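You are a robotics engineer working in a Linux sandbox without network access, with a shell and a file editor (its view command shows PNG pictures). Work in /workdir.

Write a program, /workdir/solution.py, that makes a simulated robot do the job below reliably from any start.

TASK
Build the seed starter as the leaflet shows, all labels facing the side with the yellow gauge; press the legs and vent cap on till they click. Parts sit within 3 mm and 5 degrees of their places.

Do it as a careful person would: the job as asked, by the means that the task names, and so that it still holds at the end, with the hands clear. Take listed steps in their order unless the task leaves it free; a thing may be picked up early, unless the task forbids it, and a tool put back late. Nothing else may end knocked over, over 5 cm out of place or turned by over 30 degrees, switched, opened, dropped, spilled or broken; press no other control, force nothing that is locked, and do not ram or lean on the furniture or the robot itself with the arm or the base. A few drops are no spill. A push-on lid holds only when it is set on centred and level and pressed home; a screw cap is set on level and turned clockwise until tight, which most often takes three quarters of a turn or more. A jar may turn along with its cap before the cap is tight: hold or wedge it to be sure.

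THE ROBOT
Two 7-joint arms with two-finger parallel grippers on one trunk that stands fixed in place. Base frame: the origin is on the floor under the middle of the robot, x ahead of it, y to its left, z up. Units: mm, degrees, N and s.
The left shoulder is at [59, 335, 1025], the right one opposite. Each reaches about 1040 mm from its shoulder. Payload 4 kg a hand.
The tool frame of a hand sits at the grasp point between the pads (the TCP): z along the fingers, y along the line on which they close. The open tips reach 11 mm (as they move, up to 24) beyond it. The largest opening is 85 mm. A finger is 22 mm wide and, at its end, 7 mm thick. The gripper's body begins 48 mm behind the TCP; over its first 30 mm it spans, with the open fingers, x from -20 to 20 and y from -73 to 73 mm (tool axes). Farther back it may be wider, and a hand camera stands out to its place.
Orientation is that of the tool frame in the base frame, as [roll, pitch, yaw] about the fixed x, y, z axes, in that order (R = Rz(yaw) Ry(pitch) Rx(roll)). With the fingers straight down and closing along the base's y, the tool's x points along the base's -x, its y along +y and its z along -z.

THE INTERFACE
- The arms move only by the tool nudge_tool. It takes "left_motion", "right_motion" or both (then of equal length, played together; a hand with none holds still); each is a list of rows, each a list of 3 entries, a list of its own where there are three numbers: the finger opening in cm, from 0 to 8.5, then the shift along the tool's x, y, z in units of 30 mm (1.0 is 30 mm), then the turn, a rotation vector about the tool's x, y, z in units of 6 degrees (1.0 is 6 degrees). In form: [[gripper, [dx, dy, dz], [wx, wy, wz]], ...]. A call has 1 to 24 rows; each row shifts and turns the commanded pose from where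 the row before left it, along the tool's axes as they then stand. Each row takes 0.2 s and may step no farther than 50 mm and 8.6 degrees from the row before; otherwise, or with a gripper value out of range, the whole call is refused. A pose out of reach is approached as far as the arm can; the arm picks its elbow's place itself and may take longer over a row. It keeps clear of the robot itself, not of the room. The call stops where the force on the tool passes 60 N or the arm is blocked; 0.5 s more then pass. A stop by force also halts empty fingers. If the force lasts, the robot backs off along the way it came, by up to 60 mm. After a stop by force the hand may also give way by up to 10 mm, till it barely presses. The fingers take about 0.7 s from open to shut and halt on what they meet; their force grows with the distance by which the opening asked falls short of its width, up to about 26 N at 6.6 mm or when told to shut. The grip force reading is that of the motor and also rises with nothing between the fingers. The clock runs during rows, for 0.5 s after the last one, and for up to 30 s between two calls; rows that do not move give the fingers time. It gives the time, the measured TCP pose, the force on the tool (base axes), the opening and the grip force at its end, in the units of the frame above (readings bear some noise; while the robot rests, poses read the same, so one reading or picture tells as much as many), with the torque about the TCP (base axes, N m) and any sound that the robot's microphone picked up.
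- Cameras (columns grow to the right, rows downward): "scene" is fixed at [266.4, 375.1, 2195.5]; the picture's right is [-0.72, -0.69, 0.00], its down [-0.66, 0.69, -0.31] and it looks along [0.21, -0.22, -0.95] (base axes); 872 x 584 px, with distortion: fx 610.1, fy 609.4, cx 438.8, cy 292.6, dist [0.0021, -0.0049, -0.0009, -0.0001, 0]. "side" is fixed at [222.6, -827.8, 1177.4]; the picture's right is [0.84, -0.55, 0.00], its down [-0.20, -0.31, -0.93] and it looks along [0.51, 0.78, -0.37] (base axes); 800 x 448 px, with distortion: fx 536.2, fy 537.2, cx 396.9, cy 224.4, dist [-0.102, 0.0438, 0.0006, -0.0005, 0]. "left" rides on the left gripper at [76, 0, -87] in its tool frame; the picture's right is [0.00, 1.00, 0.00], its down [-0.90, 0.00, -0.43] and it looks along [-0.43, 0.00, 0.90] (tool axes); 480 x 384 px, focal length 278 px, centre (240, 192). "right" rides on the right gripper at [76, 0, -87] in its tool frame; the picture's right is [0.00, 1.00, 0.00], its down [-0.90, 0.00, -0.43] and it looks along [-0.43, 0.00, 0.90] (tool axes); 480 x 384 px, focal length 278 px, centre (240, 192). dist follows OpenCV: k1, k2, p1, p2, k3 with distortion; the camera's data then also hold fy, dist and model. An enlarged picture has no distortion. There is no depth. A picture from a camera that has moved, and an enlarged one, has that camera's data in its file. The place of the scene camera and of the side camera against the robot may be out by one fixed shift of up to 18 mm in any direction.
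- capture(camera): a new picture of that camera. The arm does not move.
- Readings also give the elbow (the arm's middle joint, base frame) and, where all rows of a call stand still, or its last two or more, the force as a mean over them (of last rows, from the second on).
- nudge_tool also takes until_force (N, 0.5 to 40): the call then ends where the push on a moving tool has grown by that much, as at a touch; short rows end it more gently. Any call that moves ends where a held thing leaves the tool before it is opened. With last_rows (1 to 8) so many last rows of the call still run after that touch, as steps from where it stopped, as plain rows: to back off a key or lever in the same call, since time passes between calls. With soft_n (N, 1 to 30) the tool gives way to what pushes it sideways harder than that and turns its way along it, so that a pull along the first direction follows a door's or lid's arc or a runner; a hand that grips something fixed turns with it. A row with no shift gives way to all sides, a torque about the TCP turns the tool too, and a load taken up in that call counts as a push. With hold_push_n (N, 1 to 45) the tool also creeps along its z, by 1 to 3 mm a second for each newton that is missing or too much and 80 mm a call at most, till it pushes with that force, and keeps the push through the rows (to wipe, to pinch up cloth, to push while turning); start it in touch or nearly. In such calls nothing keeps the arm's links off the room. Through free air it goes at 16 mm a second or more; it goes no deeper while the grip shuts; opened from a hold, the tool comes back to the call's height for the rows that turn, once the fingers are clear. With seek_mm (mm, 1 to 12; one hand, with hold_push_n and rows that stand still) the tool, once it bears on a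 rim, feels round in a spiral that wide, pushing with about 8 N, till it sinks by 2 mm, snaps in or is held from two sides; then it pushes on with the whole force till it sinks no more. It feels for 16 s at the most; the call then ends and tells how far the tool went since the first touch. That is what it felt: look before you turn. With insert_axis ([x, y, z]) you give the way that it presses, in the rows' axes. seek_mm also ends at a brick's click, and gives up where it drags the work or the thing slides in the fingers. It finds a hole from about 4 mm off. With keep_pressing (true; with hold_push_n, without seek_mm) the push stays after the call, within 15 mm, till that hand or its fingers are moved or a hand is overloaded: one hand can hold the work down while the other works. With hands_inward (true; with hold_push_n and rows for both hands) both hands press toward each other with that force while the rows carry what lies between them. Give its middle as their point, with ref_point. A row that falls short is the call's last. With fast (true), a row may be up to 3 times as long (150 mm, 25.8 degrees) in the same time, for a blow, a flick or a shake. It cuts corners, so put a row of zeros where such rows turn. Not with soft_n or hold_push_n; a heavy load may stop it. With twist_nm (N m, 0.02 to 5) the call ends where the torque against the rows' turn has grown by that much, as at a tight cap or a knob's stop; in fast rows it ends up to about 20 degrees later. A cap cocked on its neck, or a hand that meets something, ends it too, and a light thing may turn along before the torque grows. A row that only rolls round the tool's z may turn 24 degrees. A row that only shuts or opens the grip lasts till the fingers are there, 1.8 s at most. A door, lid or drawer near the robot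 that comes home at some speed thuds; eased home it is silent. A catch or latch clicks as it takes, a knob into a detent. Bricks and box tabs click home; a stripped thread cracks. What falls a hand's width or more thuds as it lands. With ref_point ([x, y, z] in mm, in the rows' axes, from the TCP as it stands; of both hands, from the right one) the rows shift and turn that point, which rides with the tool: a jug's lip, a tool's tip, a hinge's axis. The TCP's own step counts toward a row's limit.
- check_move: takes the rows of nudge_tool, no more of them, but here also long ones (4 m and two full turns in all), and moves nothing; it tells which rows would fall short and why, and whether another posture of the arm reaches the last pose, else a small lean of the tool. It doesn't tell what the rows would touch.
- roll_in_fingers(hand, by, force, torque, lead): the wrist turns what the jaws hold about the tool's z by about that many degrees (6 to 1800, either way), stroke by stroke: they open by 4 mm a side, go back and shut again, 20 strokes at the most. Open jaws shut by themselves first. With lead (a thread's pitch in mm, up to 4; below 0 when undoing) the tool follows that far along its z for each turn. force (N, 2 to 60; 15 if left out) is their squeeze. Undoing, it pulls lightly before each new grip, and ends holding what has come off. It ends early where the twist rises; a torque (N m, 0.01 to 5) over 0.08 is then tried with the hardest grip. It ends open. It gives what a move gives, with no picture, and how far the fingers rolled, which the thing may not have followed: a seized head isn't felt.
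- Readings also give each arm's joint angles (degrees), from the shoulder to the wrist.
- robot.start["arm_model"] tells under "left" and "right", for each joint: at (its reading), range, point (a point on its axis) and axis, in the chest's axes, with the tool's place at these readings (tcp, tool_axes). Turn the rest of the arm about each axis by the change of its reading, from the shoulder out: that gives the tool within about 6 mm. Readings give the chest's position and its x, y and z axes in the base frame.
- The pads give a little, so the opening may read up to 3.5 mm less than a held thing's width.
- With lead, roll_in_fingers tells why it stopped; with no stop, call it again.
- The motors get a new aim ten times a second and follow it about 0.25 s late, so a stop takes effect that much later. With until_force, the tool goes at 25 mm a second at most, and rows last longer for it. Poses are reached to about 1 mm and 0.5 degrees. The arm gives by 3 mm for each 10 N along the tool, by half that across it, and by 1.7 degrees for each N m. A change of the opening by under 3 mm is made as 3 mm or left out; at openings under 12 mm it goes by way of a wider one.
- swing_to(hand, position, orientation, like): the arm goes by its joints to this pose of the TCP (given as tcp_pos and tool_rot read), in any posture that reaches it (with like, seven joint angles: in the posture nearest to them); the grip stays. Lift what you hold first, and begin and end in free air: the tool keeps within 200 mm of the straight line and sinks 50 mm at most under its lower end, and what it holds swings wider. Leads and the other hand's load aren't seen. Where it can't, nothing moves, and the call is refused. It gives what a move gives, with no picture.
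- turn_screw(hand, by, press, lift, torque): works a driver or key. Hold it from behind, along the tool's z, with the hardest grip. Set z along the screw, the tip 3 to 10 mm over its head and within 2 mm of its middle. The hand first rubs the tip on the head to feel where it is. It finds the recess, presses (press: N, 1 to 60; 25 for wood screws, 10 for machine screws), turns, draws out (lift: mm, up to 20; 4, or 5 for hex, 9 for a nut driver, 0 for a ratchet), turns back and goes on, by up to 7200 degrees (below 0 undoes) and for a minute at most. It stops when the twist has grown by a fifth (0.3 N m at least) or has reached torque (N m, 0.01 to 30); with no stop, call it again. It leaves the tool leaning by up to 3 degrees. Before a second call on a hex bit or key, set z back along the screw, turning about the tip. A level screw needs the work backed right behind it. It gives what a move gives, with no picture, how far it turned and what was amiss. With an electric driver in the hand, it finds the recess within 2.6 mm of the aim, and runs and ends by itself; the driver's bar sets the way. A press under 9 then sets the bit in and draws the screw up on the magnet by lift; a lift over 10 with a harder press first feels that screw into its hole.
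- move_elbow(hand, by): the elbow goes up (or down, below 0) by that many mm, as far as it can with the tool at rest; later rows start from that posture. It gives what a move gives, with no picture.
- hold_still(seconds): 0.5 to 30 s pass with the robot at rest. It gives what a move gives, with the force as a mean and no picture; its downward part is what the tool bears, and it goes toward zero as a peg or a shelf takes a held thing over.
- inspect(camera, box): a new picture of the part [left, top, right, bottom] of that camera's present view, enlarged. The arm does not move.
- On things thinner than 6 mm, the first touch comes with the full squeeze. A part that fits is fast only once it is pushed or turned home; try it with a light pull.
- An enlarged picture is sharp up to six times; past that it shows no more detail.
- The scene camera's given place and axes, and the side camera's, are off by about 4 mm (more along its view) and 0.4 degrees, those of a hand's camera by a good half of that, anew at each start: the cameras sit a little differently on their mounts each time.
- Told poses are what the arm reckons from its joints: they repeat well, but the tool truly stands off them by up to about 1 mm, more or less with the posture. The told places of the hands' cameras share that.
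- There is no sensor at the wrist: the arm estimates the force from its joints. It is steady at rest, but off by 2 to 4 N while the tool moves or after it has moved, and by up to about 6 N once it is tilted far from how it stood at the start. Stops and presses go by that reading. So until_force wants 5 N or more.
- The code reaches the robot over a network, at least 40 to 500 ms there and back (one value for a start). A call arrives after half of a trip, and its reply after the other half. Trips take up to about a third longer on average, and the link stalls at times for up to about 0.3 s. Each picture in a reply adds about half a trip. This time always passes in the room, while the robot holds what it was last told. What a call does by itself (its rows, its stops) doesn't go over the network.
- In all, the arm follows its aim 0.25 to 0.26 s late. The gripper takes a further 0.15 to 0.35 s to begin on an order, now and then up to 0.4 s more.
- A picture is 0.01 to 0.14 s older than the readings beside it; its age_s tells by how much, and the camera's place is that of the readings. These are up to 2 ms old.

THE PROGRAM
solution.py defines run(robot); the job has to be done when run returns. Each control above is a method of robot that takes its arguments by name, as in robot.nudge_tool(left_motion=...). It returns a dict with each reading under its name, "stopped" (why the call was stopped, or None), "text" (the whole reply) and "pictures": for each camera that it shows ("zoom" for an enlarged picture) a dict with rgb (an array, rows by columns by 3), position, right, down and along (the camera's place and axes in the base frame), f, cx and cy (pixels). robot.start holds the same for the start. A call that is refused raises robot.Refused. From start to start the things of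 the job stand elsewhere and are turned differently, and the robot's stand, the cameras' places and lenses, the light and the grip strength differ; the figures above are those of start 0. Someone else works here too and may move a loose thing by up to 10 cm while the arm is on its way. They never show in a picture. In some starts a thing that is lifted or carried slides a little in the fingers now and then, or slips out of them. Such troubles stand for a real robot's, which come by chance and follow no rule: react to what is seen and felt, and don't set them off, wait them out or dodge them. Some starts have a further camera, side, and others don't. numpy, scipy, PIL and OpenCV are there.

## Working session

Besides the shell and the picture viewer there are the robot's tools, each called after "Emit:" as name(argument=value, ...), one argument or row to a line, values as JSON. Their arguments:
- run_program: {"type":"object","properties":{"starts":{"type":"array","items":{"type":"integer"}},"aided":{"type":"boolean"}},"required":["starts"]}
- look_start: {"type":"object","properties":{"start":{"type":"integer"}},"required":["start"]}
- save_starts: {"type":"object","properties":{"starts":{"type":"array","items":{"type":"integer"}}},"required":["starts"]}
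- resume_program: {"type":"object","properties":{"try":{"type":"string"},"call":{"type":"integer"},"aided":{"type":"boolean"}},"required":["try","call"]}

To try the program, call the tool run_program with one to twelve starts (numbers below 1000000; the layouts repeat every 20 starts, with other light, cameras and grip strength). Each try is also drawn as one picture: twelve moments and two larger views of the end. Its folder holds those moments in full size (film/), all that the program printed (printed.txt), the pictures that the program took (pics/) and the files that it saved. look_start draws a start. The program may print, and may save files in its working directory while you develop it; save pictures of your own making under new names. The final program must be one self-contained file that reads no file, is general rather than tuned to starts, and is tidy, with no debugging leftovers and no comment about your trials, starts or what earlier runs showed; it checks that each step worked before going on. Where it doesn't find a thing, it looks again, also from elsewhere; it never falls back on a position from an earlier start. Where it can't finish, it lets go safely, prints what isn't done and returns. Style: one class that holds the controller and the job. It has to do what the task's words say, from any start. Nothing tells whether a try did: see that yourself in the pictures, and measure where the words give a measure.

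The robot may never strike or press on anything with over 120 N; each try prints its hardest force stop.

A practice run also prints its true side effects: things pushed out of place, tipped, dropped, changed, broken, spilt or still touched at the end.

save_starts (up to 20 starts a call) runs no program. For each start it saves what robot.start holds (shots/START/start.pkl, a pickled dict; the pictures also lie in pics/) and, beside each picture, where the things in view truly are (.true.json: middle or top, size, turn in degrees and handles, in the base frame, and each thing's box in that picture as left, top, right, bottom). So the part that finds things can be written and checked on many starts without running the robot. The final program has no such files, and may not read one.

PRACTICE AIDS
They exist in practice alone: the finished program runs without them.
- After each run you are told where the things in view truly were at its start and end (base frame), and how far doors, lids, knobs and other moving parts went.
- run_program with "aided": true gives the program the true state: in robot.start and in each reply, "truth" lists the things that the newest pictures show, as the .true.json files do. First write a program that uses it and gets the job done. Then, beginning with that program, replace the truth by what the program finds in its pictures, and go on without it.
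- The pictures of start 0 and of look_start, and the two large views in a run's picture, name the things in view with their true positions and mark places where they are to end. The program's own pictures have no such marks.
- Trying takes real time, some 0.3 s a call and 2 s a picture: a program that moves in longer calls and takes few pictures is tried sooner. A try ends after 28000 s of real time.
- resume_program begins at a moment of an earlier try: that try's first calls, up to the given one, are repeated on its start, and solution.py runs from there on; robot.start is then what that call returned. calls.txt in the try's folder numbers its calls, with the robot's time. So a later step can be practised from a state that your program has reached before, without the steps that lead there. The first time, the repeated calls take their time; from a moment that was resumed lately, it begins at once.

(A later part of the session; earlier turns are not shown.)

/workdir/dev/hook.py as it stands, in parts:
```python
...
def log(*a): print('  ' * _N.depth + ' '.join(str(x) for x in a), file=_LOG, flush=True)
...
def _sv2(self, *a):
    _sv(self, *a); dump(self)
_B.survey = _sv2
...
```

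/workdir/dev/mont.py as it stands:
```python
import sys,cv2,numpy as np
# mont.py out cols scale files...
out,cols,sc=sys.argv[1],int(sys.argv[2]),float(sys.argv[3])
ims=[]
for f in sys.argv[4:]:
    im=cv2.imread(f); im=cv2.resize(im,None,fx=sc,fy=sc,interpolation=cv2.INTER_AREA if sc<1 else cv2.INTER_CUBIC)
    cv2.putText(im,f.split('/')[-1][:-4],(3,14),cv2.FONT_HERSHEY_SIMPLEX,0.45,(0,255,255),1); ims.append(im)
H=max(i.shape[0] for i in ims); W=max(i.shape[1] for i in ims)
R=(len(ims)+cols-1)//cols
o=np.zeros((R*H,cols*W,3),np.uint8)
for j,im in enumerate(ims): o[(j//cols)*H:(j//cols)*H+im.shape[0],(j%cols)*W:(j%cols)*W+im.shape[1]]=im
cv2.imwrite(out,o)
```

Emit:
run_program(
  starts=[20,23,26,28,31,34,35,38],
)

```text
start 20: the program ran to its end; ended at 1203 s after 648 calls; force stops 0; side effects: none; picture: runs/016_start20/film.png
truly, at the start (base frame, mm): pot deck middle [852.0, -336.0, 758.0], turned -76.0 degrees; sown pot middle [555.0, 393.0, 770.0], turned -117.0 degrees; sown pot middle [623.0, 282.0, 770.0], turned -137.0 degrees; sown pot middle [557.0, 174.0, 770.0], turned 71.0 degrees; sown pot middle [609.0, 546.0, 770.0], turned 13.0 degrees; sown pot middle [882.0, 163.0, 770.0], turned -60.0 degrees; sown pot middle [553.0, 16.0, 770.0], turned -151.0 degrees; red pot label middle [635.0, -314.0, 786.0], turned -94.0 degrees; yellow pot label middle [644.0, -200.0, 786.0], turned -94.0 degrees; blue pot label middle [638.0, -276.0, 786.0], turned -94.0 degrees; red pot label middle [641.0, -238.0, 786.0], turned -94.0 degrees; yellow pot label middle [633.0, -352.0, 786.0], turned -94.0 degrees; blue pot label middle [630.0, -390.0, 786.0], turned -94.0 degrees; humidity dome middle [911.0, 409.0, 794.0], turned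 16.0 degrees; deck leg middle [694.0, -224.0, 748.0], turned 94.0 degrees; deck leg middle [557.0, -69.0, 748.0], turned 34.0 degrees
truly, at the end (base frame, mm): pot deck middle [717.0, 18.0, 791.0], turned -90.0 degrees; sown pot middle [680.0, 18.0, 774.0], turned 90.0 degrees; sown pot middle [682.0, 79.0, 774.0], turned -89.0 degrees; sown pot middle [753.0, -42.0, 774.0], turned 90.0 degrees; sown pot middle [682.0, -41.0, 774.0], turned -90.0 degrees; sown pot middle [752.0, 19.0, 774.0], turned -90.0 degrees; sown pot middle [754.0, 79.0, 774.0], turned -90.0 degrees; red pot label middle [681.0, 79.0, 812.0], turned -89.0 degrees; yellow pot label middle [752.0, 20.0, 812.0], turned -90.0 degrees; blue pot label middle [752.0, -42.0, 812.0], turned -90.0 degrees; red pot label middle [754.0, 80.0, 812.0], turned -90.0 degrees; yellow pot label middle [680.0, 18.0, 812.0], turned -90.0 degrees; blue pot label middle [682.0, -40.0, 812.0], turned -90.0 degrees; humidity dome middle [717.0, 19.0, 845.0], turned -90.0 degrees; deck leg middle [766.0, 121.0, 769.0], turned -27.0 degrees; deck leg middle [766.0, -83.0, 769.0], turned 0.0 degrees

start 23: the program ran to its end; ended at 1132 s after 596 calls; force stops 0; side effects: none; picture: runs/016_start23/film.png
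truly, at the start (base frame, mm): pot deck middle [759.0, -267.0, 760.0], turned 79.0 degrees; sown pot middle [576.0, 563.0, 770.0], turned -131.0 degrees; sown pot middle [520.0, 278.0, 770.0], turned 39.0 degrees; sown pot middle [861.0, 199.0, 770.0], turned 106.0 degrees; sown pot middle [673.0, 280.0, 770.0], turned -126.0 degrees; sown pot middle [682.0, 384.0, 770.0], turned -70.0 degrees; sown pot middle [512.0, 365.0, 770.0], turned 67.0 degrees; red pot label middle [596.0, -261.0, 786.0], turned -90.0 degrees; yellow pot label middle [596.0, -147.0, 786.0], turned -90.0 degrees; blue pot label middle [596.0, -223.0, 786.0], turned -90.0 degrees; red pot label middle [596.0, -185.0, 786.0], turned -90.0 degrees; yellow pot label middle [596.0, -299.0, 786.0], turned -90.0 degrees; blue pot label middle [596.0, -337.0, 786.0], turned -90.0 degrees; humidity dome middle [871.0, 411.0, 794.0], turned -106.0 degrees; deck leg middle [681.0, -428.0, 748.0], turned -177.0 degrees; deck leg middle [504.0, 28.0, 748.0], turned -108.0 degrees
truly, at the end (base frame, mm): pot deck middle [667.0, 69.0, 791.0], turned 90.0 degrees; sown pot middle [631.0, 69.0, 774.0], turned 91.0 degrees; sown pot middle [704.0, 69.0, 774.0], turned -90.0 degrees; sown pot middle [631.0, 9.0, 774.0], turned 90.0 degrees; sown pot middle [703.0, 130.0, 774.0], turned -90.0 degrees; sown pot middle [704.0, 9.0, 774.0], turned -90.0 degrees; sown pot middle [632.0, 129.0, 774.0], turned 90.0 degrees; red pot label middle [632.0, 130.0, 812.0], turned -90.0 degrees; yellow pot label middle [703.0, 69.0, 812.0], turned -90.0 degrees; blue pot label middle [704.0, 10.0, 812.0], turned -90.0 degrees; red pot label middle [703.0, 131.0, 812.0], turned -90.0 degrees; yellow pot label middle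 [631.0, 69.0, 812.0], turned -89.0 degrees; blue pot label middle [631.0, 8.0, 812.0], turned -90.0 degrees; humidity dome middle [666.0, 70.0, 845.0], turned -90.0 degrees; deck leg middle [616.0, -32.0, 769.0], turned -1.0 degrees; deck leg middle [716.0, -32.0, 769.0], turned 0.0 degrees

start 26: the program ran to its end; ended at 909 s after 490 calls; force stops 0; side effects: none; picture: runs/016_start26/film.png
truly, at the start (base frame, mm): pot deck middle [692.0, -242.0, 760.0], turned -90.0 degrees; sown pot middle [482.0, 594.0, 770.0], turned 158.0 degrees; sown pot middle [449.0, 463.0, 770.0], turned 79.0 degrees; sown pot middle [437.0, 282.0, 770.0], turned -25.0 degrees; sown pot middle [523.0, 316.0, 770.0], turned -46.0 degrees; sown pot middle [558.0, 470.0, 770.0], turned 107.0 degrees; sown pot middle [451.0, 184.0, 770.0], turned 145.0 degrees; red pot label middle [546.0, -217.0, 786.0], turned -90.0 degrees; yellow pot label middle [546.0, -103.0, 786.0], turned -90.0 degrees; blue pot label middle [546.0, -179.0, 786.0], turned -90.0 degrees; red pot label middle [546.0, -141.0, 786.0], turned -90.0 degrees; yellow pot label middle [546.0, -255.0, 786.0], turned -90.0 degrees; blue pot label middle [547.0, -293.0, 786.0], turned -90.0 degrees; humidity dome middle [762.0, 440.0, 794.0], turned -59.0 degrees; deck leg middle [684.0, -442.0, 748.0], turned 122.0 degrees; deck leg middle [427.0, -152.0, 748.0], turned -98.0 degrees
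truly, at the end (base frame, mm): pot deck middle [618.0, 70.0, 791.0], turned -90.0 degrees; sown pot middle [582.0, 9.0, 774.0], turned 90.0 degrees; sown pot middle [581.0, 69.0, 774.0], turned -90.0 degrees; sown pot middle [654.0, 10.0, 774.0], turned -90.0 degrees; sown pot middle [653.0, 69.0, 774.0], turned -90.0 degrees; sown pot middle [582.0, 131.0, 774.0], turned 90.0 degrees; sown pot middle [654.0, 130.0, 774.0], turned 90.0 degrees; red pot label middle [581.0, 131.0, 812.0], turned -90.0 degrees; yellow pot label middle [653.0, 68.0, 812.0], turned -90.0 degrees; blue pot label middle [653.0, 10.0, 812.0], turned -90.0 degrees; red pot label middle [654.0, 129.0, 812.0], turned -90.0 degrees; yellow pot label middle [581.0, 69.0, 812.0], turned -90.0 degrees; blue pot label middle [582.0, 10.0, 812.0], turned -90.0 degrees; humidity dome middle [617.0, 70.0, 845.0], turned -90.0 degrees; deck leg middle [567.0, 171.0, 769.0], turned 1.0 degrees; deck leg middle [667.0, 171.0, 769.0], turned 1.0 degrees

start 28: the program ran to its end; ended at 787 s after 355 calls; force stops 0; side effects: none; picture: runs/016_start28/film.png
truly, at the start (base frame, mm): pot deck middle [721.0, -329.0, 759.0], turned 104.0 degrees; sown pot middle [430.0, 541.0, 770.0], turned -156.0 degrees; sown pot middle [644.0, 277.0, 770.0], turned -155.0 degrees; sown pot middle [471.0, 280.0, 770.0], turned 167.0 degrees; sown pot middle [733.0, 294.0, 770.0], turned -32.0 degrees; sown pot middle [452.0, 409.0, 770.0], turned -12.0 degrees; sown pot middle [737.0, 162.0, 770.0], turned 72.0 degrees; red pot label middle [496.0, -261.0, 786.0], turned -90.0 degrees; yellow pot label middle [496.0, -147.0, 786.0], turned -90.0 degrees; blue pot label middle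 [496.0, -223.0, 786.0], turned -90.0 degrees; red pot label middle [496.0, -185.0, 786.0], turned -90.0 degrees; yellow pot label middle [496.0, -299.0, 786.0], turned -90.0 degrees; blue pot label middle [496.0, -337.0, 786.0], turned -90.0 degrees; humidity dome middle [614.0, 497.0, 794.0], turned -106.0 degrees; deck leg middle [408.0, 123.0, 748.0], turned 164.0 degrees; deck leg middle [538.0, -278.0, 748.0], turned 56.0 degrees
truly, at the end (base frame, mm): pot deck middle [566.0, 70.0, 791.0], turned -90.0 degrees; sown pot middle [430.0, 541.0, 770.0], turned -156.0 degrees; sown pot middle [603.0, 70.0, 774.0], turned 90.0 degrees; sown pot middle [569.0, 312.0, 762.0], turned 146.0 degrees; sown pot middle [733.0, 294.0, 770.0], turned -32.0 degrees; sown pot middle [452.0, 409.0, 770.0], turned -12.0 degrees; sown pot middle [602.0, 130.0, 774.0], turned 90.0 degrees; red pot label middle [496.0, -261.0, 786.0], turned -90.0 degrees; yellow pot label middle [495.0, -147.0, 786.0], turned -90.0 degrees; blue pot label middle [496.0, -223.0, 786.0], turned -90.0 degrees; red pot label middle [496.0, -185.0, 786.0], turned -90.0 degrees; yellow pot label middle [496.0, -299.0, 786.0], turned -90.0 degrees; blue pot label middle [496.0, -337.0, 786.0], turned -90.0 degrees; humidity dome middle [614.0, 497.0, 794.0], turned -106.0 degrees; deck leg middle [616.0, -32.0, 769.0], turned -120.0 degrees; deck leg middle [516.0, 172.0, 769.0], turned -14.0 degrees
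lution.py", line 1363, in search
    for point in self.clues(pictures, kind)[:4] if self.missing(kind) else ():
                 ~~~~~~~~~~^^^^^^^^^^^^^^^^
  File "solution.py", line 1222, in clues
    for picture in pictures:
                   ^^^^^^^^
TypeError: 'NoneType' object is not iterable

start 31: the program ran to its end; ended at 1177 s after 607 calls; force stops 0; side effects: none; picture: runs/016_start31/film.png
truly, at the start (base frame, mm): pot deck middle [748.0, -326.0, 760.0], turned 44.0 degrees; sown pot middle [480.0, 583.0, 770.0], turned -84.0 degrees; sown pot middle [543.0, 378.0, 770.0], turned 174.0 degrees; sown pot middle [492.0, 488.0, 770.0], turned -131.0 degrees; sown pot middle [628.0, 552.0, 770.0], turned -99.0 degrees; sown pot middle [475.0, 267.0, 770.0], turned 83.0 degrees; sown pot middle [546.0, 283.0, 770.0], turned -85.0 degrees; red pot label middle [546.0, -261.0, 786.0], turned -90.0 degrees; yellow pot label middle [546.0, -147.0, 786.0], turned -90.0 degrees; blue pot label middle [546.0, -223.0, 786.0], turned -90.0 degrees; red pot label middle [546.0, -185.0, 786.0], turned -90.0 degrees; yellow pot label middle [546.0, -299.0, 786.0], turned -90.0 degrees; blue pot label middle [546.0, -337.0, 786.0], turned -90.0 degrees; humidity dome middle [712.0, 367.0, 794.0], turned -80.0 degrees; deck leg middle [451.0, -339.0, 748.0], turned 110.0 degrees; deck leg middle [494.0, -338.0, 748.0], turned -92.0 degrees
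truly, at the end (base frame, mm): pot deck middle [616.0, 69.0, 791.0], turned 90.0 degrees; sown pot middle [580.0, 9.0, 774.0], turned 90.0 degrees; sown pot middle [652.0, 10.0, 774.0], turned 90.0 degrees; sown pot middle [581.0, 130.0, 774.0], turned -90.0 degrees; sown pot middle [580.0, 69.0, 774.0], turned 90.0 degrees; sown pot middle [652.0, 69.0, 774.0], turned 90.0 degrees; sown pot middle [653.0, 129.0, 774.0], turned -90.0 degrees; red pot label middle [581.0, 131.0, 812.0], turned -90.0 degrees; yellow pot label middle [652.0, 69.0, 812.0], turned -90.0 degrees; blue pot label middle [653.0, 11.0, 812.0], turned -91.0 degrees; red pot label middle [652.0, 129.0, 812.0], turned -90.0 degrees; yellow pot label middle [579.0, 70.0, 812.0], turned -90.0 degrees; blue pot label middle [579.0, 9.0, 812.0], turned -90.0 degrees; humidity dome middle [616.0, 71.0, 845.0], turned -90.0 degrees; deck leg middle [666.0, 171.0, 769.0], turned 30.0 degrees; deck leg middle [566.0, -33.0, 769.0], turned 15.0 degrees

start 34: the program ran to its end; ended at 2240 s after 1244 calls; force stops 0; side effects: none; picture: runs/016_start34/film.png
truly, at the start (base frame, mm): pot deck middle [773.0, -480.0, 760.0], turned -77.0 degrees; sown pot middle [580.0, 378.0, 770.0], turned 83.0 degrees; sown pot middle [497.0, 33.0, 770.0], turned 42.0 degrees; sown pot middle [520.0, 132.0, 770.0], turned -179.0 degrees; sown pot middle [598.0, 126.0, 770.0], turned -162.0 degrees; sown pot middle [559.0, 218.0, 770.0], turned -110.0 degrees; sown pot middle [833.0, 66.0, 770.0], turned -125.0 degrees; red pot label middle [603.0, -438.0, 786.0], turned -93.0 degrees; yellow pot label middle [610.0, -324.0, 786.0], turned -93.0 degrees; blue pot label middle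 [605.0, -400.0, 786.0], turned -93.0 degrees; red pot label middle [608.0, -362.0, 786.0], turned -93.0 degrees; yellow pot label middle [601.0, -476.0, 786.0], turned -93.0 degrees; blue pot label middle [599.0, -513.0, 786.0], turned -93.0 degrees; humidity dome middle [779.0, 275.0, 794.0], turned -53.0 degrees; deck leg middle [813.0, -63.0, 748.0], turned -160.0 degrees; deck leg middle [500.0, -236.0, 748.0], turned 4.0 degrees
truly, at the end (base frame, mm): pot deck middle [667.0, -82.0, 791.0], turned 90.0 degrees; sown pot middle [632.0, -141.0, 775.0], turned -90.0 degrees; sown pot middle [703.0, -142.0, 774.0], turned 90.0 degrees; sown pot middle [629.0, -22.0, 777.0], turned -90.0 degrees; sown pot middle [703.0, -82.0, 774.0], turned -90.0 degrees; sown pot middle [631.0, -83.0, 776.0], turned 90.0 degrees; sown pot middle [703.0, -23.0, 774.0], turned -90.0 degrees; red pot label middle [636.0, -22.0, 814.0], turned -90.0 degrees; yellow pot label middle [704.0, -82.0, 812.0], turned -89.0 degrees; blue pot label middle [703.0, -141.0, 812.0], turned -90.0 degrees; red pot label middle [703.0, -24.0, 812.0], turned -90.0 degrees; yellow pot label middle [635.0, -83.0, 813.0], turned -90.0 degrees; blue pot label middle [633.0, -142.0, 812.0], turned -90.0 degrees; humidity dome middle [701.0, -112.0, 850.0], turned -96.0 degrees; deck leg middle [617.0, 21.0, 769.0], turned 15.0 degrees; deck leg middle [716.0, -183.0, 769.0], turned -1.0 degrees
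lution.py", line 1363, in search
    for point in self.clues(pictures, kind)[:4] if self.missing(kind) else ():
                 ~~~~~~~~~~^^^^^^^^^^^^^^^^
  File "solution.py", line 1222, in clues
    for picture in pictures:
                   ^^^^^^^^
TypeError: 'NoneType' object is not iterable

start 35: the program ran to its end; ended at 804 s after 353 calls; force stops 0; side effects: none; picture: runs/016_start35/film.png
truly, at the start (base frame, mm): pot deck middle [817.0, -300.0, 759.0], turned 48.0 degrees; sown pot middle [706.0, 455.0, 770.0], turned -96.0 degrees; sown pot middle [557.0, 134.0, 770.0], turned -91.0 degrees; sown pot middle [563.0, 385.0, 770.0], turned -94.0 degrees; sown pot middle [675.0, 549.0, 770.0], turned -38.0 degrees; sown pot middle [686.0, 343.0, 770.0], turned 141.0 degrees; sown pot middle [635.0, 261.0, 770.0], turned -19.0 degrees; red pot label middle [646.0, -261.0, 786.0], turned -90.0 degrees; yellow pot label middle [646.0, -147.0, 786.0], turned -90.0 degrees; blue pot label middle [646.0, -223.0, 786.0], turned -90.0 degrees; red pot label middle [646.0, -185.0, 786.0], turned -90.0 degrees; yellow pot label middle [646.0, -299.0, 786.0], turned -90.0 degrees; blue pot label middle [646.0, -337.0, 786.0], turned -90.0 degrees; humidity dome middle [862.0, 374.0, 794.0], turned -83.0 degrees; deck leg middle [547.0, 23.0, 748.0], turned 61.0 degrees; deck leg middle [899.0, -73.0, 748.0], turned -43.0 degrees
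truly, at the end (base frame, mm): pot deck middle [817.0, -300.0, 759.0], turned 48.0 degrees; sown pot middle [706.0, 455.0, 770.0], turned -96.0 degrees; sown pot middle [557.0, 134.0, 770.0], turned -91.0 degrees; sown pot middle [563.0, 385.0, 770.0], turned -94.0 degrees; sown pot middle [675.0, 549.0, 770.0], turned -38.0 degrees; sown pot middle [686.0, 343.0, 770.0], turned 141.0 degrees; sown pot middle [635.0, 261.0, 770.0], turned -19.0 degrees; red pot label middle [646.0, -261.0, 786.0], turned -90.0 degrees; yellow pot label middle [646.0, -147.0, 786.0], turned -90.0 degrees; blue pot label middle [646.0, -223.0, 786.0], turned -90.0 degrees; red pot label middle [646.0, -185.0, 786.0], turned -90.0 degrees; yellow pot label middle [646.0, -299.0, 786.0], turned -90.0 degrees; blue pot label middle [646.0, -337.0, 786.0], turned -90.0 degrees; humidity dome middle [862.0, 374.0, 794.0], turned -83.0 degrees; deck leg middle [765.0, -33.0, 769.0], turned -17.0 degrees; deck leg middle [702.0, 20.0, 769.0], turned 69.0 degrees
lution.py", line 1363, in search
    for point in self.clues(pictures, kind)[:4] if self.missing(kind) else ():
                 ~~~~~~~~~~^^^^^^^^^^^^^^^^
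  File "solution.py", line 1222, in clues
    for picture in pictures:
                   ^^^^^^^^
TypeError: 'NoneType' object is not iterable

start 38: the program ran to its end; ended at 1203 s after 592 calls; force stops 0; side effects: none; picture: runs/016_start38/film.png
truly, at the start (base frame, mm): pot deck middle [664.0, -333.0, 760.0], turned -102.0 degrees; sown pot middle [403.0, 539.0, 770.0], turned -72.0 degrees; sown pot middle [404.0, 406.0, 770.0], turned -92.0 degrees; sown pot middle [740.0, 151.0, 770.0], turned -32.0 degrees; sown pot middle [490.0, 488.0, 770.0], turned 104.0 degrees; sown pot middle [506.0, 310.0, 770.0], turned 178.0 degrees; sown pot middle [714.0, 68.0, 770.0], turned 86.0 degrees; red pot label middle [507.0, -314.0, 786.0], turned -87.0 degrees; yellow pot label middle [501.0, -200.0, 786.0], turned -87.0 degrees; blue pot label middle [505.0, -276.0, 786.0], turned -87.0 degrees; red pot label middle [503.0, -238.0, 786.0], turned -87.0 degrees; yellow pot label middle [509.0, -351.0, 786.0], turned -87.0 degrees; blue pot label middle [511.0, -389.0, 786.0], turned -87.0 degrees; humidity dome middle [768.0, 357.0, 794.0], turned -87.0 degrees; deck leg middle [442.0, -249.0, 748.0], turned 5.0 degrees; deck leg middle [373.0, -277.0, 748.0], turned 76.0 degrees
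truly, at the end (base frame, mm): pot deck middle [567.0, 69.0, 791.0], turned -90.0 degrees; sown pot middle [531.0, 9.0, 774.0], turned 90.0 degrees; sown pot middle [531.0, 130.0, 774.0], turned 90.0 degrees; sown pot middle [604.0, 69.0, 774.0], turned -90.0 degrees; sown pot middle [531.0, 69.0, 774.0], turned -90.0 degrees; sown pot middle [603.0, 9.0, 774.0], turned 90.0 degrees; sown pot middle [603.0, 130.0, 774.0], turned 90.0 degrees; red pot label middle [531.0, 131.0, 812.0], turned -90.0 degrees; yellow pot label middle [603.0, 70.0, 812.0], turned -90.0 degrees; blue pot label middle [603.0, 10.0, 812.0], turned -90.0 degrees; red pot label middle [603.0, 130.0, 812.0], turned -90.0 degrees; yellow pot label middle [532.0, 69.0, 812.0], turned -91.0 degrees; blue pot label middle [531.0, 9.0, 812.0], turned -90.0 degrees; humidity dome middle [566.0, 69.0, 845.0], turned -90.0 degrees; deck leg middle [516.0, -32.0, 769.0], turned -40.0 degrees; deck leg middle [516.0, 172.0, 769.0], turned -15.0 degrees
```

```bash
cd /workdir && sed -i 's/    _sv(self, \*a); dump(self)/    r = _sv(self, *a); dump(self); return r/' dev/hook.py && cat > dev/ev.sh <<'EOF'
#!/bin/bash
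# ev.sh RUNNO : events of all starts of a batch
for d in /workdir/runs/$1_*; do echo "== $(basename $d) clicks $(grep -c HEARD.*snap $d/log.txt) $(grep -o 'CAL table [0-9.]*' $d/log.txt)"; grep -E "FAIL|HEARD|STOP|GAVE|REFUSED|Trace|NOTE|IDENT|> tap|ASIDE|> unload" $d/log.txt | grep -v "snap\|> pick" | sed 's/^ *//' | cut -c1-${2:-130}; done
EOF
chmod +x dev/ev.sh; dev/ev.sh 016
```

```text
== 016_start20 clicks 5 CAL table 740.47
< pick plan(right cost 7.2 lean 0 w 50 play 16 drop 0 ASIDE)
< pick plan(right cost 6.4 lean 10 w 50 play 16 drop 0 ASIDE)
FAIL finding the leg at its place
IDENT leg @168 ('[720.5 -5.7 751.3 | yaw -89.8 tilt 88.0]', 0.83)
< pick plan(right cost 6.2 lean 10 w 50 play 16 drop 0 ASIDE)
> unload left @348 t=695
IDENT pot @363 ('[691.0 382.8 738.5 | yaw 31.5 tilt 1.7]', 0.57)
== 016_start23 clicks 5 CAL table 740.96
> unload left @311 t=617
IDENT pot @329 ('[650.1 324.7 739.8 | yaw -150.0 tilt 0.4]', 0.72)
NOTE left hand out of reach, approached as far as the arm can: row 17 (row 17: joint 7 at its end (1 is at the shoulder); short by
NOTE left hand out of reach, approached as far as the arm can: row 2 (row 2: joint 7 at its end (1 is at the shoulder); short by 6
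NOTE left hand out of reach, approached as far as the arm can: row 2 (row 2: joint 7 at its end (1 is at the shoulder); short by 6
FAIL reaching the pot
< pick plan(left cost 3.5 lean 30 w 50 play 16 drop 0 ASIDE)
== 016_start26 clicks 5 CAL table 740.56
== 016_start28 clicks 4 CAL table 740.27
< pick plan(left cost 4.6 lean 38 w 16 play 16 drop 0 ASIDE)
< pick plan(left cost 5.6 lean 20 w 50 play 16 drop 0 ASIDE)
FAIL gripping the leg
IDENT leg @188 ('[521.6 -299.5 749.1 | yaw 54.3 tilt 90.7]', 0.99)
FAIL gripping the leg
< pick plan(right cost 10.3 lean -15 w 50 play 16 drop 0 ASIDE)
STOP stopped in row 8 (left hand): the held thing left the tool; the commanded pose is now the measured one
FAIL carrying the pot
> unload left @333 t=742
FAIL keeping hold of the pot
IDENT pot @344 ('[551.0 287.2 756.5 | yaw 55.8 tilt 84.7]', 0.7)
NOTE left hand out of reach, approached as far as the arm can: row 24 (row 24: joint 6, 7 at its end (1 is at the shoulder); short
NOTE left hand out of reach, approached as far as the arm can: row 1 (row 1: joint 6, 7 at its end (1 is at the shoulder); short b
NOTE left hand out of reach, approached as far as the arm can: row 3 (row 3: joint 6, 7 at its end (1 is at the shoulder); short b
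NOTE left hand out of reach, approached as far as the arm can: row 3 (row 3: joint 6, 7 at its end (1 is at the shoulder); short b
FAIL reaching the pot
Traceback (most recent call last):
== 016_start31 clicks 5 CAL table 741.00
< pick plan(right cost 5.6 lean 0 w 50 play 16 drop 0 ASIDE)
FAIL gripping the leg
IDENT leg @200 ('[506.8 -166.7 749.6 | yaw -114.8 tilt 91.4]', 1.0)
< pick plan(left cost 11.9 lean 10 w 50 play 16 drop 0 ASIDE)
FAIL gripping the pot
IDENT pot @335 ('[449.3 200.8 740.3 | yaw 173.7 tilt 0.8]', 0.93)
== 016_start34 clicks 4 CAL table 740.48
< pick plan(right cost 4.8 lean 45 w 16 play 16 drop 0 ASIDE)
< pick plan(right cost 6.3 lean 30 w 16 play 16 drop 0 ASIDE)
> unload left @578 t=1123
NOTE left hand out of reach, approached as far as the arm can: row 7 (row 7: joint 4 at its end (1 is at the shoulder); short by 3
NOTE left hand out of reach, approached as far as the arm can: row 2 (row 2: joint 4 at its end (1 is at the shoulder); short by 8
NOTE left hand out of reach, approached as far as the arm can: row 2 (row 2: joint 4 at its end (1 is at the shoulder); short by 8
IDENT dome @598 None
NOTE left hand out of reach, approached as far as the arm can: row 4 (row 4: joint 4 at its end (1 is at the shoulder); short by 1
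NOTE left hand out of reach, approached as far as the arm can: row 2 (row 2: joint 4 at its end (1 is at the shoulder); short by 9
> unload left @660 t=1260
NOTE left hand out of reach, approached as far as the arm can: row 8 (row 8: joint 4, 7 at its end (1 is at the shoulder); short b
NOTE left hand out of reach, approached as far as the arm can: row 2 (row 2: joint 4, 7 at its end (1 is at the shoulder); short b
NOTE left hand out of reach, approached as far as the arm can: row 2 (row 2: joint 4, 7 at its end (1 is at the shoulder); short b
IDENT dome @680 None
NOTE left hand out of reach, approached as far as the arm can: row 4 (row 4: joint 4, 7 at its end (1 is at the shoulder); short b
NOTE left hand out of reach, approached as far as the arm can: row 2 (row 2: joint 4, 7 at its end (1 is at the shoulder); short b
> unload left @744 t=1407
NOTE left hand out of reach, approached as far as the arm can: row 8 (row 8: joint 4 at its end (1 is at the shoulder); short by 9
NOTE left hand out of reach, approached as far as the arm can: row 2 (row 2: joint 4 at its end (1 is at the shoulder); short by 9
NOTE left hand out of reach, approached as far as the arm can: row 2 (row 2: joint 4 at its end (1 is at the shoulder); short by 9
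IDENT dome @763 None
NOTE left hand out of reach, approached as far as the arm can: row 4 (row 4: joint 4 at its end (1 is at the shoulder); short by 1
NOTE left hand out of reach, approached as far as the arm can: row 2 (row 2: joint 4 at its end (1 is at the shoulder); short by 9
> unload left @825 t=1546
NOTE left hand out of reach, approached as far as the arm can: row 7 (row 7: joint 4 at its end (1 is at the shoulder); short by 4
NOTE left hand out of reach, approached as far as the arm can: row 2 (row 2: joint 4 at its end (1 is at the shoulder); short by 8
NOTE left hand out of reach, approached as far as the arm can: row 2 (row 2: joint 4 at its end (1 is at the shoulder); short by 8
IDENT dome @843 None
NOTE left hand out of reach, approached as far as the arm can: row 4 (row 4: joint 4 at its end (1 is at the shoulder); short by 1
NOTE left hand out of reach, approached as far as the arm can: row 2 (row 2: joint 4 at its end (1 is at the shoulder); short by 9
> unload right @987 t=1815
IDENT cap @1030 None
> tap cap[669.4 -83.9 886.0 | yaw 45.8 tilt 0.0] @1066 t=1940
> unload right @1131 t=2043
> tap cap[669.4 -83.9 886.0 | yaw 75.8 tilt 0.0] @1176 t=2122
FAIL seeing the cap on its seat
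IDENT cap @1203 ('[679.2 -95.5 886.8 | yaw 165.0 tilt 10.4]', 1.0)
NOTE right hand out of reach, approached as far as the arm can: row 22 (row 22: joint 7 at its end (1 is at the shoulder); short b
NOTE right hand out of reach, approached as far as the arm can: row 1 (row 1: joint 7 at its end (1 is at the shoulder); short by 
NOTE right hand out of reach, approached as far as the arm can: row 2 (row 2: joint 7 at its end (1 is at the shoulder); short by 
NOTE right hand out of reach, approached as far as the arm can: row 2 (row 2: joint 7 at its end (1 is at the shoulder); short by 
NOTE right hand out of reach, approached as far as the arm can: row 2 (row 2: joint 7 at its end (1 is at the shoulder); short by 
NOTE right hand out of reach, approached as far as the arm can: row 1 (row 1: joint 7 at its end (1 is at the shoulder); short by 
IDENT cap @1215 None
NOTE right hand out of reach, approached as far as the arm can: row 12 (row 12: joint 7 at its end (1 is at the shoulder); short b
NOTE right hand out of reach, approached as far as the arm can: row 1 (row 1: joint 7 at its end (1 is at the shoulder); short by 
NOTE right hand out of reach, approached as far as the arm can: row 1 (row 1: joint 7 at its end (1 is at the shoulder); short by 
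IDENT cap @1225 None
NOTE right hand out of reach, approached as far as the arm can: row 22 (row 22: joint 6, 7 at its end (1 is at the shoulder); shor
NOTE right hand out of reach, approached as far as the arm can: row 1 (row 1: joint 6, 7 at its end (1 is at the shoulder); short 
NOTE right hand out of reach, approached as far as the arm can: row 2 (row 2: joint 6, 7 at its end (1 is at the shoulder); short 
NOTE right hand out of reach, approached as far as the arm can: row 2 (row 2: joint 6, 7 at its end (1 is at the shoulder); short 
NOTE right hand out of reach, approached as far as the arm can: row 4 (row 4: joint 7 at its end (1 is at the shoulder); short by 
NOTE right hand out of reach, approached as far as the arm can: row 1 (row 1: joint 7 at its end (1 is at the shoulder); short by 
IDENT cap @1237 None
Traceback (most recent call last):
== 016_start35 clicks 3 CAL table 740.42
FAIL gripping the leg
> unload left @70 t=160
FAIL finding room
NOTE left hand out of reach, approached as far as the arm can: row 22 (row 22: joint 6 at its end (1 is at the shoulder); short by
NOTE left hand out of reach, approached as far as the arm can: row 2 (row 2: joint 6 at its end (1 is at the shoulder); short by 2
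NOTE left hand out of reach, approached as far as the arm can: row 6 (row 6: joint 6 at its end (1 is at the shoulder); short by 2
IDENT leg @90 ('[641.2 58.3 752.5 | yaw -89.1 tilt 90.5]', 1.0)
< pick plan(left cost 6.6 lean 0 w 50 play 16 drop 0 ASIDE)
FAIL gripping the leg
> unload left @122 t=276
FAIL finding room
NOTE left hand out of reach, approached as far as the arm can: row 23 (row 23: joint 6 at its end (1 is at the shoulder); short by
NOTE left hand out of reach, approached as far as the arm can: row 2 (row 2: joint 6 at its end (1 is at the shoulder); short by 2
IDENT leg @139 ('[640.9 58.1 752.8 | yaw -86.6 tilt 91.4]', 1.0)
< pick plan(left cost 6.7 lean 0 w 50 play 16 drop 0 ASIDE)
NOTE right hand out of reach, approached as far as the arm can: row 20 (row 20: joint 6 at its end (1 is at the shoulder); short b
< pick plan(right cost 6.8 lean -30 w 16 play 16 drop 0 ASIDE)
< pick plan(right cost 9.7 lean 38 w 50 play 16 drop 0 ASIDE)
FAIL bringing the leg down
> unload right @317 t=728
IDENT leg @335 ('[700.8 20.7 785.4 | yaw 0.7 tilt 179.8]', 0.97)
FAIL gripping the leg
Traceback (most recent call last):
== 016_start38 clicks 5 CAL table 740.96
< pick plan(right cost 8.0 lean 10 w 50 play 16 drop 0 ASIDE)
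< pick plan(left cost 7.0 lean 10 w 50 play 16 drop 0 ASIDE)
< pick plan(left cost 6.8 lean 0 w 50 play 16 drop 0 ASIDE)
REFUSED swing_to it found no way there; nothing moved
FAIL getting the fingers round the deck
IDENT deck @271 ('[664.4 -333.1 756.7 | yaw 168.4 tilt 0.5]', 0.77)
NOTE right hand out of reach, approached as far as the arm can: row 17 (row 17: joint 7 at its end (1 is at the shoulder); short b
NOTE right hand out of reach, approached as far as the arm can: row 1 (row 1: joint 7 at its end (1 is at the shoulder); short by 
NOTE right hand out of reach, approached as far as the arm can: row 1 (row 1: joint 7 at its end (1 is at the shoulder); short by 
FAIL carrying the deck
> unload right @280 t=642
FAIL finding room
NOTE right hand out of reach, approached as far as the arm can: row 3 (row 3: joint 7 at its end (1 is at the shoulder); short by 
NOTE right hand out of reach, approached as far as the arm can: row 2 (row 2: joint 7 at its end (1 is at the shoulder); short by 
NOTE right hand out of reach, approached as far as the arm can: row 1 (row 1: joint 7 at its end (1 is at the shoulder); short by 
NOTE right hand out of reach, approached as far as the arm can: row 2 (row 2: joint 7 at its end (1 is at the shoulder); short by 
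NOTE right hand out of reach, approached as far as the arm can: row 2 (row 2: joint 7 at its end (1 is at the shoulder); short by 
NOTE right hand out of reach, approached as far as the arm can: row 2 (row 2: joint 7 at its end (1 is at the shoulder); short by 
IDENT deck @297 ('[565.2 23.9 761.4 | yaw 179.4 tilt 7.5]', 0.83)
```

```bash
cd /workdir && L=runs/016_start20/log.txt; n=$(grep -n "> unload" $L | head -1 | cut -d: -f1); sed -n "$((n-52)),$((n))p" $L | grep -v "check_load\|< feel\|> feel" | cut -c1-170; L=runs/016_start23/log.txt; n=$(grep -n "> unload" $L | head -1 | cut -d: -f1); sed -n "$((n-50)),$((n-20))p" $L | grep -v "check_load\|< feel\|> feel" | cut -c1-170
```

```text
      held w 49.6 F [-0.9 -2.6  3.5]
  < pick plan(left cost 4.8 lean 45 w 50 play 16 drop 10)
  > lower_load left pot[751.0 19.2 744.5 | yaw 0.0 tilt 0.0] [-0.0 0.0 0.0 | yaw 0.0 tilt 0.0] 10 @312 t=649
      f080 pot 0.62 [752.0 86.0 819.9 | yaw -0.2 tilt 1.1] d [ 0.4 -0.1  0.3] [ 0.3 -1.1 -0. ]
      f081 pot 0.70 [752.0 81.0 819.5 | yaw -0.3 tilt 6.1] d [ 0.5  0.1 -0.4] [ 0.1 -6.1 -0.1]
      f082 pot 0.73 [752.0 80.3 819.5 | yaw -0.3 tilt 6.8] d [ 0.5  0.2 -0.5] [ 0.  -6.8 -0.2]
    f083 deck 0.66 [716.1 18.7 784.6 | yaw -0.0 tilt 0.4] d [-0.2  0.9  0.2] [0.2 0.3 0.2]
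      miss before [-0.45 -0.04] after [ 0.05 -0.54] rot [-0.04 -0.01  0.01] F [ 0.2 -0.2  4. ] w 49.6
      f084 pot 0.64 [751.5 90.0 821.2 | yaw -0.2 tilt 1.1] d [0.2 0.  0.1] [-0.4  0.8 -0.4]
      f085 pot 0.66 [751.5 90.8 821.4 | yaw -0.3 tilt 1.9] d [0.2 0.  0.3] [-0.4  1.6 -0.4]
      f086 pot 0.66 [751.5 90.3 821.3 | yaw -0.3 tilt 1.4] d [0.2 0.  0.2] [-0.4  1.1 -0.4]
    f087 deck 0.68 [716.1 18.9 784.8 | yaw 0.1 tilt 0.2] d [-0.   0.3  0.3] [0.2 0.1 0.1]
      miss before [0.19 0.92] after [ 0.29 -0.28] rot [ 0.12 -0.07  0.21] F [ 1.  -2.7  3.9] w 49.6
      f088 pot 0.67 [751.4 90.1 820.2 | yaw 0.1 tilt 0.2] d [-0.  -0.1 -0. ] [0.2 0.2 0.3]
      f089 pot 0.66 [751.4 90.2 820.2 | yaw 0.1 tilt 0.3] d [-0.  -0.1 -0. ] [0.2 0.4 0.3]
      f090 pot 0.68 [751.4 90.2 820.2 | yaw 0.1 tilt 0.3] d [-0.  -0.1 -0. ] [0.2 0.4 0.3]
    f091 deck 0.63 [716.0 19.0 784.7 | yaw 0.1 tilt 0.2] d [-0.1  0.1  0.2] [ 0.2  0.2 -0. ]
      miss before [ 0.16 -0.14] after [-0.44 -0.04] rot [ 0.05  0.13 -0.1 ] F [-0.1 -2.   5.7] w 49.6
      f092 pot 0.66 [751.6 91.0 820.2 | yaw -0.1 tilt 0.4] d [-0.4 -0.2  0.3] [-0.1  0.3 -0.1]
      f093 pot 0.66 [751.6 91.3 820.3 | yaw -0.1 tilt 0.7] d [-0.4 -0.2  0.4] [-0.1  0.6 -0.1]
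      f094 pot 0.66 [751.6 91.8 820.3 | yaw -0.1 tilt 1.2] d [-0.4 -0.2  0.5] [-0.1  1.1 -0.1]
    f095 deck 0.67 [716.2 19.4 785.3 | yaw 0.1 tilt 0.2] d [0.1 0.4 0.8] [0.1 0.2 0. ]
      miss before [0.61 0.63] after [-0.39 -0.07] rot [ 0.01 -0.14 -0.17] F [-2.3 -1.3  6. ] w 49.6
      f096 pot 0.76 [751.6 90.1 820.3 | yaw 0.3 tilt 0.4] d [ 0.  -0.3  0.1] [0.2 0.5 0.1]
      f097 pot 0.77 [751.6 91.1 820.4 | yaw 0.3 tilt 1.4] d [ 0.  -0.3  0.2] [0.2 1.5 0.1]
      f098 pot 0.74 [751.6 89.3 820.2 | yaw 0.3 tilt 0.4] d [ 0.  -0.3 -0. ] [ 0.1 -0.3  0.1]
    f099 deck 0.62 [716.6 19.3 784.9 | yaw 0.1 tilt 0.3] d [ 0.4 -0.1  0.4] [ 0.2  0.1 -0. ]
      miss before [-0.02  0.41] after [-0.32 -0.49] rot [ 0.2  -0.    0.09] F [-0.1 -0.5  4.4] w 49.6
      f100 pot 0.71 [753.0 89.5 819.6 | yaw -0.3 tilt 0.6] d [-0.   0.7  0. ] [-0.2 -0.3 -0.2]
      f101 pot 0.74 [752.9 89.4 819.6 | yaw -0.3 tilt 0.7] d [-0.   0.7  0. ] [-0.2 -0.4 -0.2]
      f102 pot 0.77 [752.9 89.3 819.6 | yaw -0.3 tilt 0.8] d [-0.   0.7  0. ] [-0.2 -0.5 -0.2]
    f103 deck 0.67 [716.4 19.1 784.9 | yaw 0.0 tilt 0.3] d [-0.2 -0.2  0.4] [ 0.3  0.1 -0. ]
      miss before [0.32 0.8 ] after [ 0.22 -0.7 ] rot [-0.19  0.09 -0.4 ] F [-0.3 -2.2  3.8] w 49.6
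  > recover @348 t=695
    > unload left @348 t=695
  > lower_load left pot[702.0 10.2 745.0 | yaw -0.1 tilt 0.0] [0.0 0.0 0.0 | yaw 0.0 tilt 0.0] 0 @272 t=562
      f085 pot 0.74 [703.3 84.9 820.7 | yaw 0.2 tilt 4.3] d [-0.7  0.  -0.3] [0.  4.6 0.3]
      f086 pot 0.76 [703.3 86.5 820.3 | yaw 0.2 tilt 5.8] d [-0.9  0.  -0.8] [0.  6.1 0.3]
      f087 pot 0.76 [703.3 86.7 820.2 | yaw 0.2 tilt 6.0] d [-0.9  0.  -0.8] [-0.   6.3  0.3]
    f088 deck 0.78 [668.4 70.6 785.5 | yaw -0.0 tilt 0.2] d [ 0.3 -0.2  0.5] [-0.1  0.2  0. ]
      miss before [ 0.09 -0.11] after [0.69 0.39] rot [-0.16 -0.35 -0.12] F [-1.2 -0.7  0.8] w 49.7
      f089 pot 0.77 [740.0 81.0 820.4 | yaw -0.3 tilt 1.0] d [-0.1 -0.  -0.6] [-0.1  1.2 -0.1]
      f090 pot 0.77 [740.0 81.3 820.3 | yaw -0.3 tilt 1.3] d [-0.1 -0.  -0.7] [-0.1  1.6 -0.1]
      f091 pot 0.77 [740.0 81.4 820.3 | yaw -0.3 tilt 1.4] d [-0.2 -0.  -0.8] [-0.1  1.7 -0.1]
    f092 deck 0.70 [668.4 71.0 785.3 | yaw -0.0 tilt 0.2] d [-0.1  0.4  0.3] [-0.2 -0.1  0. ]
      miss before [-0.19 -0.23] after [0.91 0.17] rot [ 0.25 -0.11  0.05] F [-0.8 -0.6  1.6] w 49.7
      f093 pot 0.77 [703.7 81.2 820.8 | yaw 0.1 tilt 0.4] d [ 0.2 -0.2 -0.2] [-0.   0.2  0. ]
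      f094 pot 0.77 [703.7 81.2 820.8 | yaw 0.1 tilt 0.5] d [ 0.2 -0.2 -0.2] [-0.   0.2  0. ]
      f095 pot 0.77 [703.7 81.2 820.8 | yaw 0.1 tilt 0.5] d [ 0.2 -0.2 -0.2] [-0.   0.2  0. ]
    f096 deck 0.73 [668.2 70.9 785.6 | yaw -0.1 tilt 0.2] d [-0.1 -0.2  0.6] [-0.2  0.1 -0.1]
      miss before [-0.7   0.27] after [ 0.7  -0.23] rot [-0.27 -0.26 -0.09] F [-1.  -1.6  1.2] w 49.7
      f097 pot 0.77 [704.2 81.3 821.4 | yaw -0.1 tilt 0.8] d [-0.3  0.4  0.4] [-0.   0.3  0. ]
      f098 pot 0.77 [704.1 81.3 821.4 | yaw -0.1 tilt 0.8] d [-0.3  0.4  0.3] [-0.   0.3  0. ]
      f099 pot 0.77 [704.1 81.3 821.4 | yaw -0.1 tilt 0.8] d [-0.3  0.4  0.3] [-0.   0.3  0. ]
    f100 deck 0.72 [668.4 70.7 785.7 | yaw -0.0 tilt 0.3] d [ 0.2 -0.1  0.7] [-0.3  0.1  0.1]
```

```bash
cd /workdir && for s in 20 23 26 31 34 38; do echo "== $s"; awk '/> lower_load/{printf "\n%s %s:", $3, substr($4,1,14)} /> pick/{p=$0} /< pick/{printf "\n[%s %s]", $7, $9} /< feel_down/{ if(l) printf " %s", $3} /> lower_load/{l=1} /> check_seat|> pick|> press/{l=0}' runs/016_start$s/log.txt | tr '\n' ' ' | sed 's/ \[/\n[/g' | grep -v "leg\[" | cut -c1-110 | awk '{printf "%s | ", $0} END{print ""}' | cut -c1-1500; done; python dev/mont.py /tmp/m.png 3 0.9 runs/016_start20/f08{2,3}.jpg runs/016_start20/f087.jpg runs/016_start23/f08{7,8}.jpg runs/016_start23/f092.jpg
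```

```text
== 20
 | [20 72] right deck[715.0: 4.50 | [20 50] left pot[751.0: 4.84 | [45 50] left pot[751.0: 31.09 31.04 31.46 31.47 31.70 31.82 left pot[694.9: 6.05 | [38 50] left pot[751.0: -0.09 | [45 50] right pot[751.1: -0.60 | [10 50] left pot[679.0: 5.05 | [10 50] left pot[679.0: 5.23 | [20 50] left pot[679.1: 5.49 | [45 2.2] left red: 5.10 | [30 18] left yellow: 4.14 | [20 18] right blue: 5.48 | [20 2.2] right red: 5.36 | [10 2.2] right yellow: 5.26 | [10 2.2] right blue: 4.89 | [38 30] left dome[715.0: 5.35 | [20 30] left dome[715.0: 13.79 7.22 | [20 38] left cap[715.0: 9.13 | 
== 23
 | [20 24] right deck[666.1: 5.32 | [10 50] left pot[702.3: 5.19 | [10 50] left pot[702.1: 5.85 | [20 50] left pot[702.0: 47.11 46.22 45.54 46.49 45.98 42.96 left pot[646.8: 3.91 | [20 50] left pot[702.0: 4.90 | [0 50] left pot[630.3: 5.65 | [0 50] left pot[630.1: 5.53 | [30 50] left pot[546.8: 5.48 | [0 50] left pot[630.0: 5.51 | [20 2.2] left red: 5.10 | [20 2.2] left yellow: 4.80 | [30 2.2] left blue: 4.80 | [38 2.2] left red: 4.90 | [10 2.2] right yellow: 4.82 | [10 2.2] right blue: 5.05 | [30 30] left dome[666.1: 6.36 | [30 38] left cap[666.1: 9.82 | 
== 26
 | [10 24] right deck[615.8: 5.24 | [0 50] left pot[651.7: 6.12 | [0 50] left pot[651.8: 5.85 | [0 50] left pot[652.0: 6.24 | [10 50] left pot[579.7: 6.07 | [0 50] left pot[579.8: 6.02 | [0 50] left pot[580.0: 6.16 | [0 2.2] left red: 5.02 | [0 2.2] left yellow: 5.40 | [10 2.2] left blue: 5.06 | [20 2.2] left red: 4.80 | [0 2.2] right yellow: 4.94 | [0 2.2] right blue: 5.01 | [10 30] left dome[615.8: 7.42 | [0 38] left cap[615.8: 9.63 | 
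== 31
 | [10 24] right deck[614.8: 5.97 | [0 24] left deck[614.8: 5.48 | [0 50] left pot[650.9: 5.25 | [0 50] left pot[650.8: 5.10 | [0 50] left pot[650.7: 5.58 | [10 50] left pot[578.9: 5.35 | [0 50] left pot[578.8: 5.43 | [0 50] left pot[578.7: 5.68 | [10 2.2] left red: 4.85 | [10 2.2] left yellow: 4.99 | [20 2.2] left blue: 4.80 | [30 2.2] left red: 4.70 | [0 2.2] right yellow: 5.32 | [0 2.2] right blue: 5.69 | [0 30] left dome[614.8: 17.99 13.97 6.73 | [10 38] right cap[614.8: 9.79 | 
== 34
 | [20 24] right deck[665.3: 5.67 | [0 24] right deck[665.3: 6.48 | [0 24] right deck[665.3: 6.31 | [0 24] right deck[665.3: 6.34 | [30 50] left pot[701.3: 5.13 | [10 50] right pot[701.3: 6.63 | [0 50] right pot[701.3: 6.71 | [10 50] left pot[629.3: 6.31 | [10 50] left pot[629.3: 5.35 | [20 50] left pot[629.3: 5.55 | [20 2.2] right red: 5.00 | [20 2.2] right yellow: 5.20 | [0 2.2] right blue: 5.38 | [0 2.2] right red: 5.03 | [0 2.2] right yellow: 5.03 | [0 2.2] right blue: 5.06 | [20 30] left dome[665.3: 13.08 13.02 13.61 12.53 11.93 13.14 left dome[545.4: 5.74 | [20 30] left dome[665.3: 13.28 12.62 12.76 12.07 12.97 12.77 left dome[545.4: 4.71 | [20 30] left dome[665.3: 9.61 13.98 11.29 12.65 12.95 12.49 left dome[545.4: 4.73 | [20 30] left dome[665.3: 12.80 12.99 13.18 12.55 13.31 13.18 left dome[545.4: 5.94 | [20 30] right dome[665.3: 11.33 10.70 9.52 7.38 | [10 30] right dome[665.3: 10.14 11.75 10.63 8.50 | [20 38] right cap[665.3: 12.14 12.07 18.81 15.00 15.91 15.81 right cap[685.2: 14.01 14.11 13.91 13.91 13.81 13 | [10 38] right cap[665.3: 8.94 | [10 38] right cap[665.3: 12.39 13.23 12.48 13.25 12.33 12.85 right cap[545.4: 6.04 | [10 38] right cap[665.3: 9.77 | 
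== 38
 | [0 72] right deck[565.5: 48.72 | [0 24] right deck[565.5: 6.02 | [10 50] left pot[601.6: 6.03 | [10 50] left pot[601.5: 5.69 | [0 50] left pot[601.4: 5.27 | [0 50] left pot[529.6: 5.23 | [0 50] left pot[529.5: 5.73 | [0 50] left pot[529.4: 5.28 | [10 2.2] left red: 5.04 | [10 2.2] left yellow: 5.14 | [0 2.2] right blue: 5.34 | [0 2.2] right red: 5.06 | [0 2.2] right yellow: 5.49 | [0 2.2] right blue: 5.18 | [10 30] left dome[565.5: 6.48 | [0 38] left cap[565.5: 9.12 | 
```

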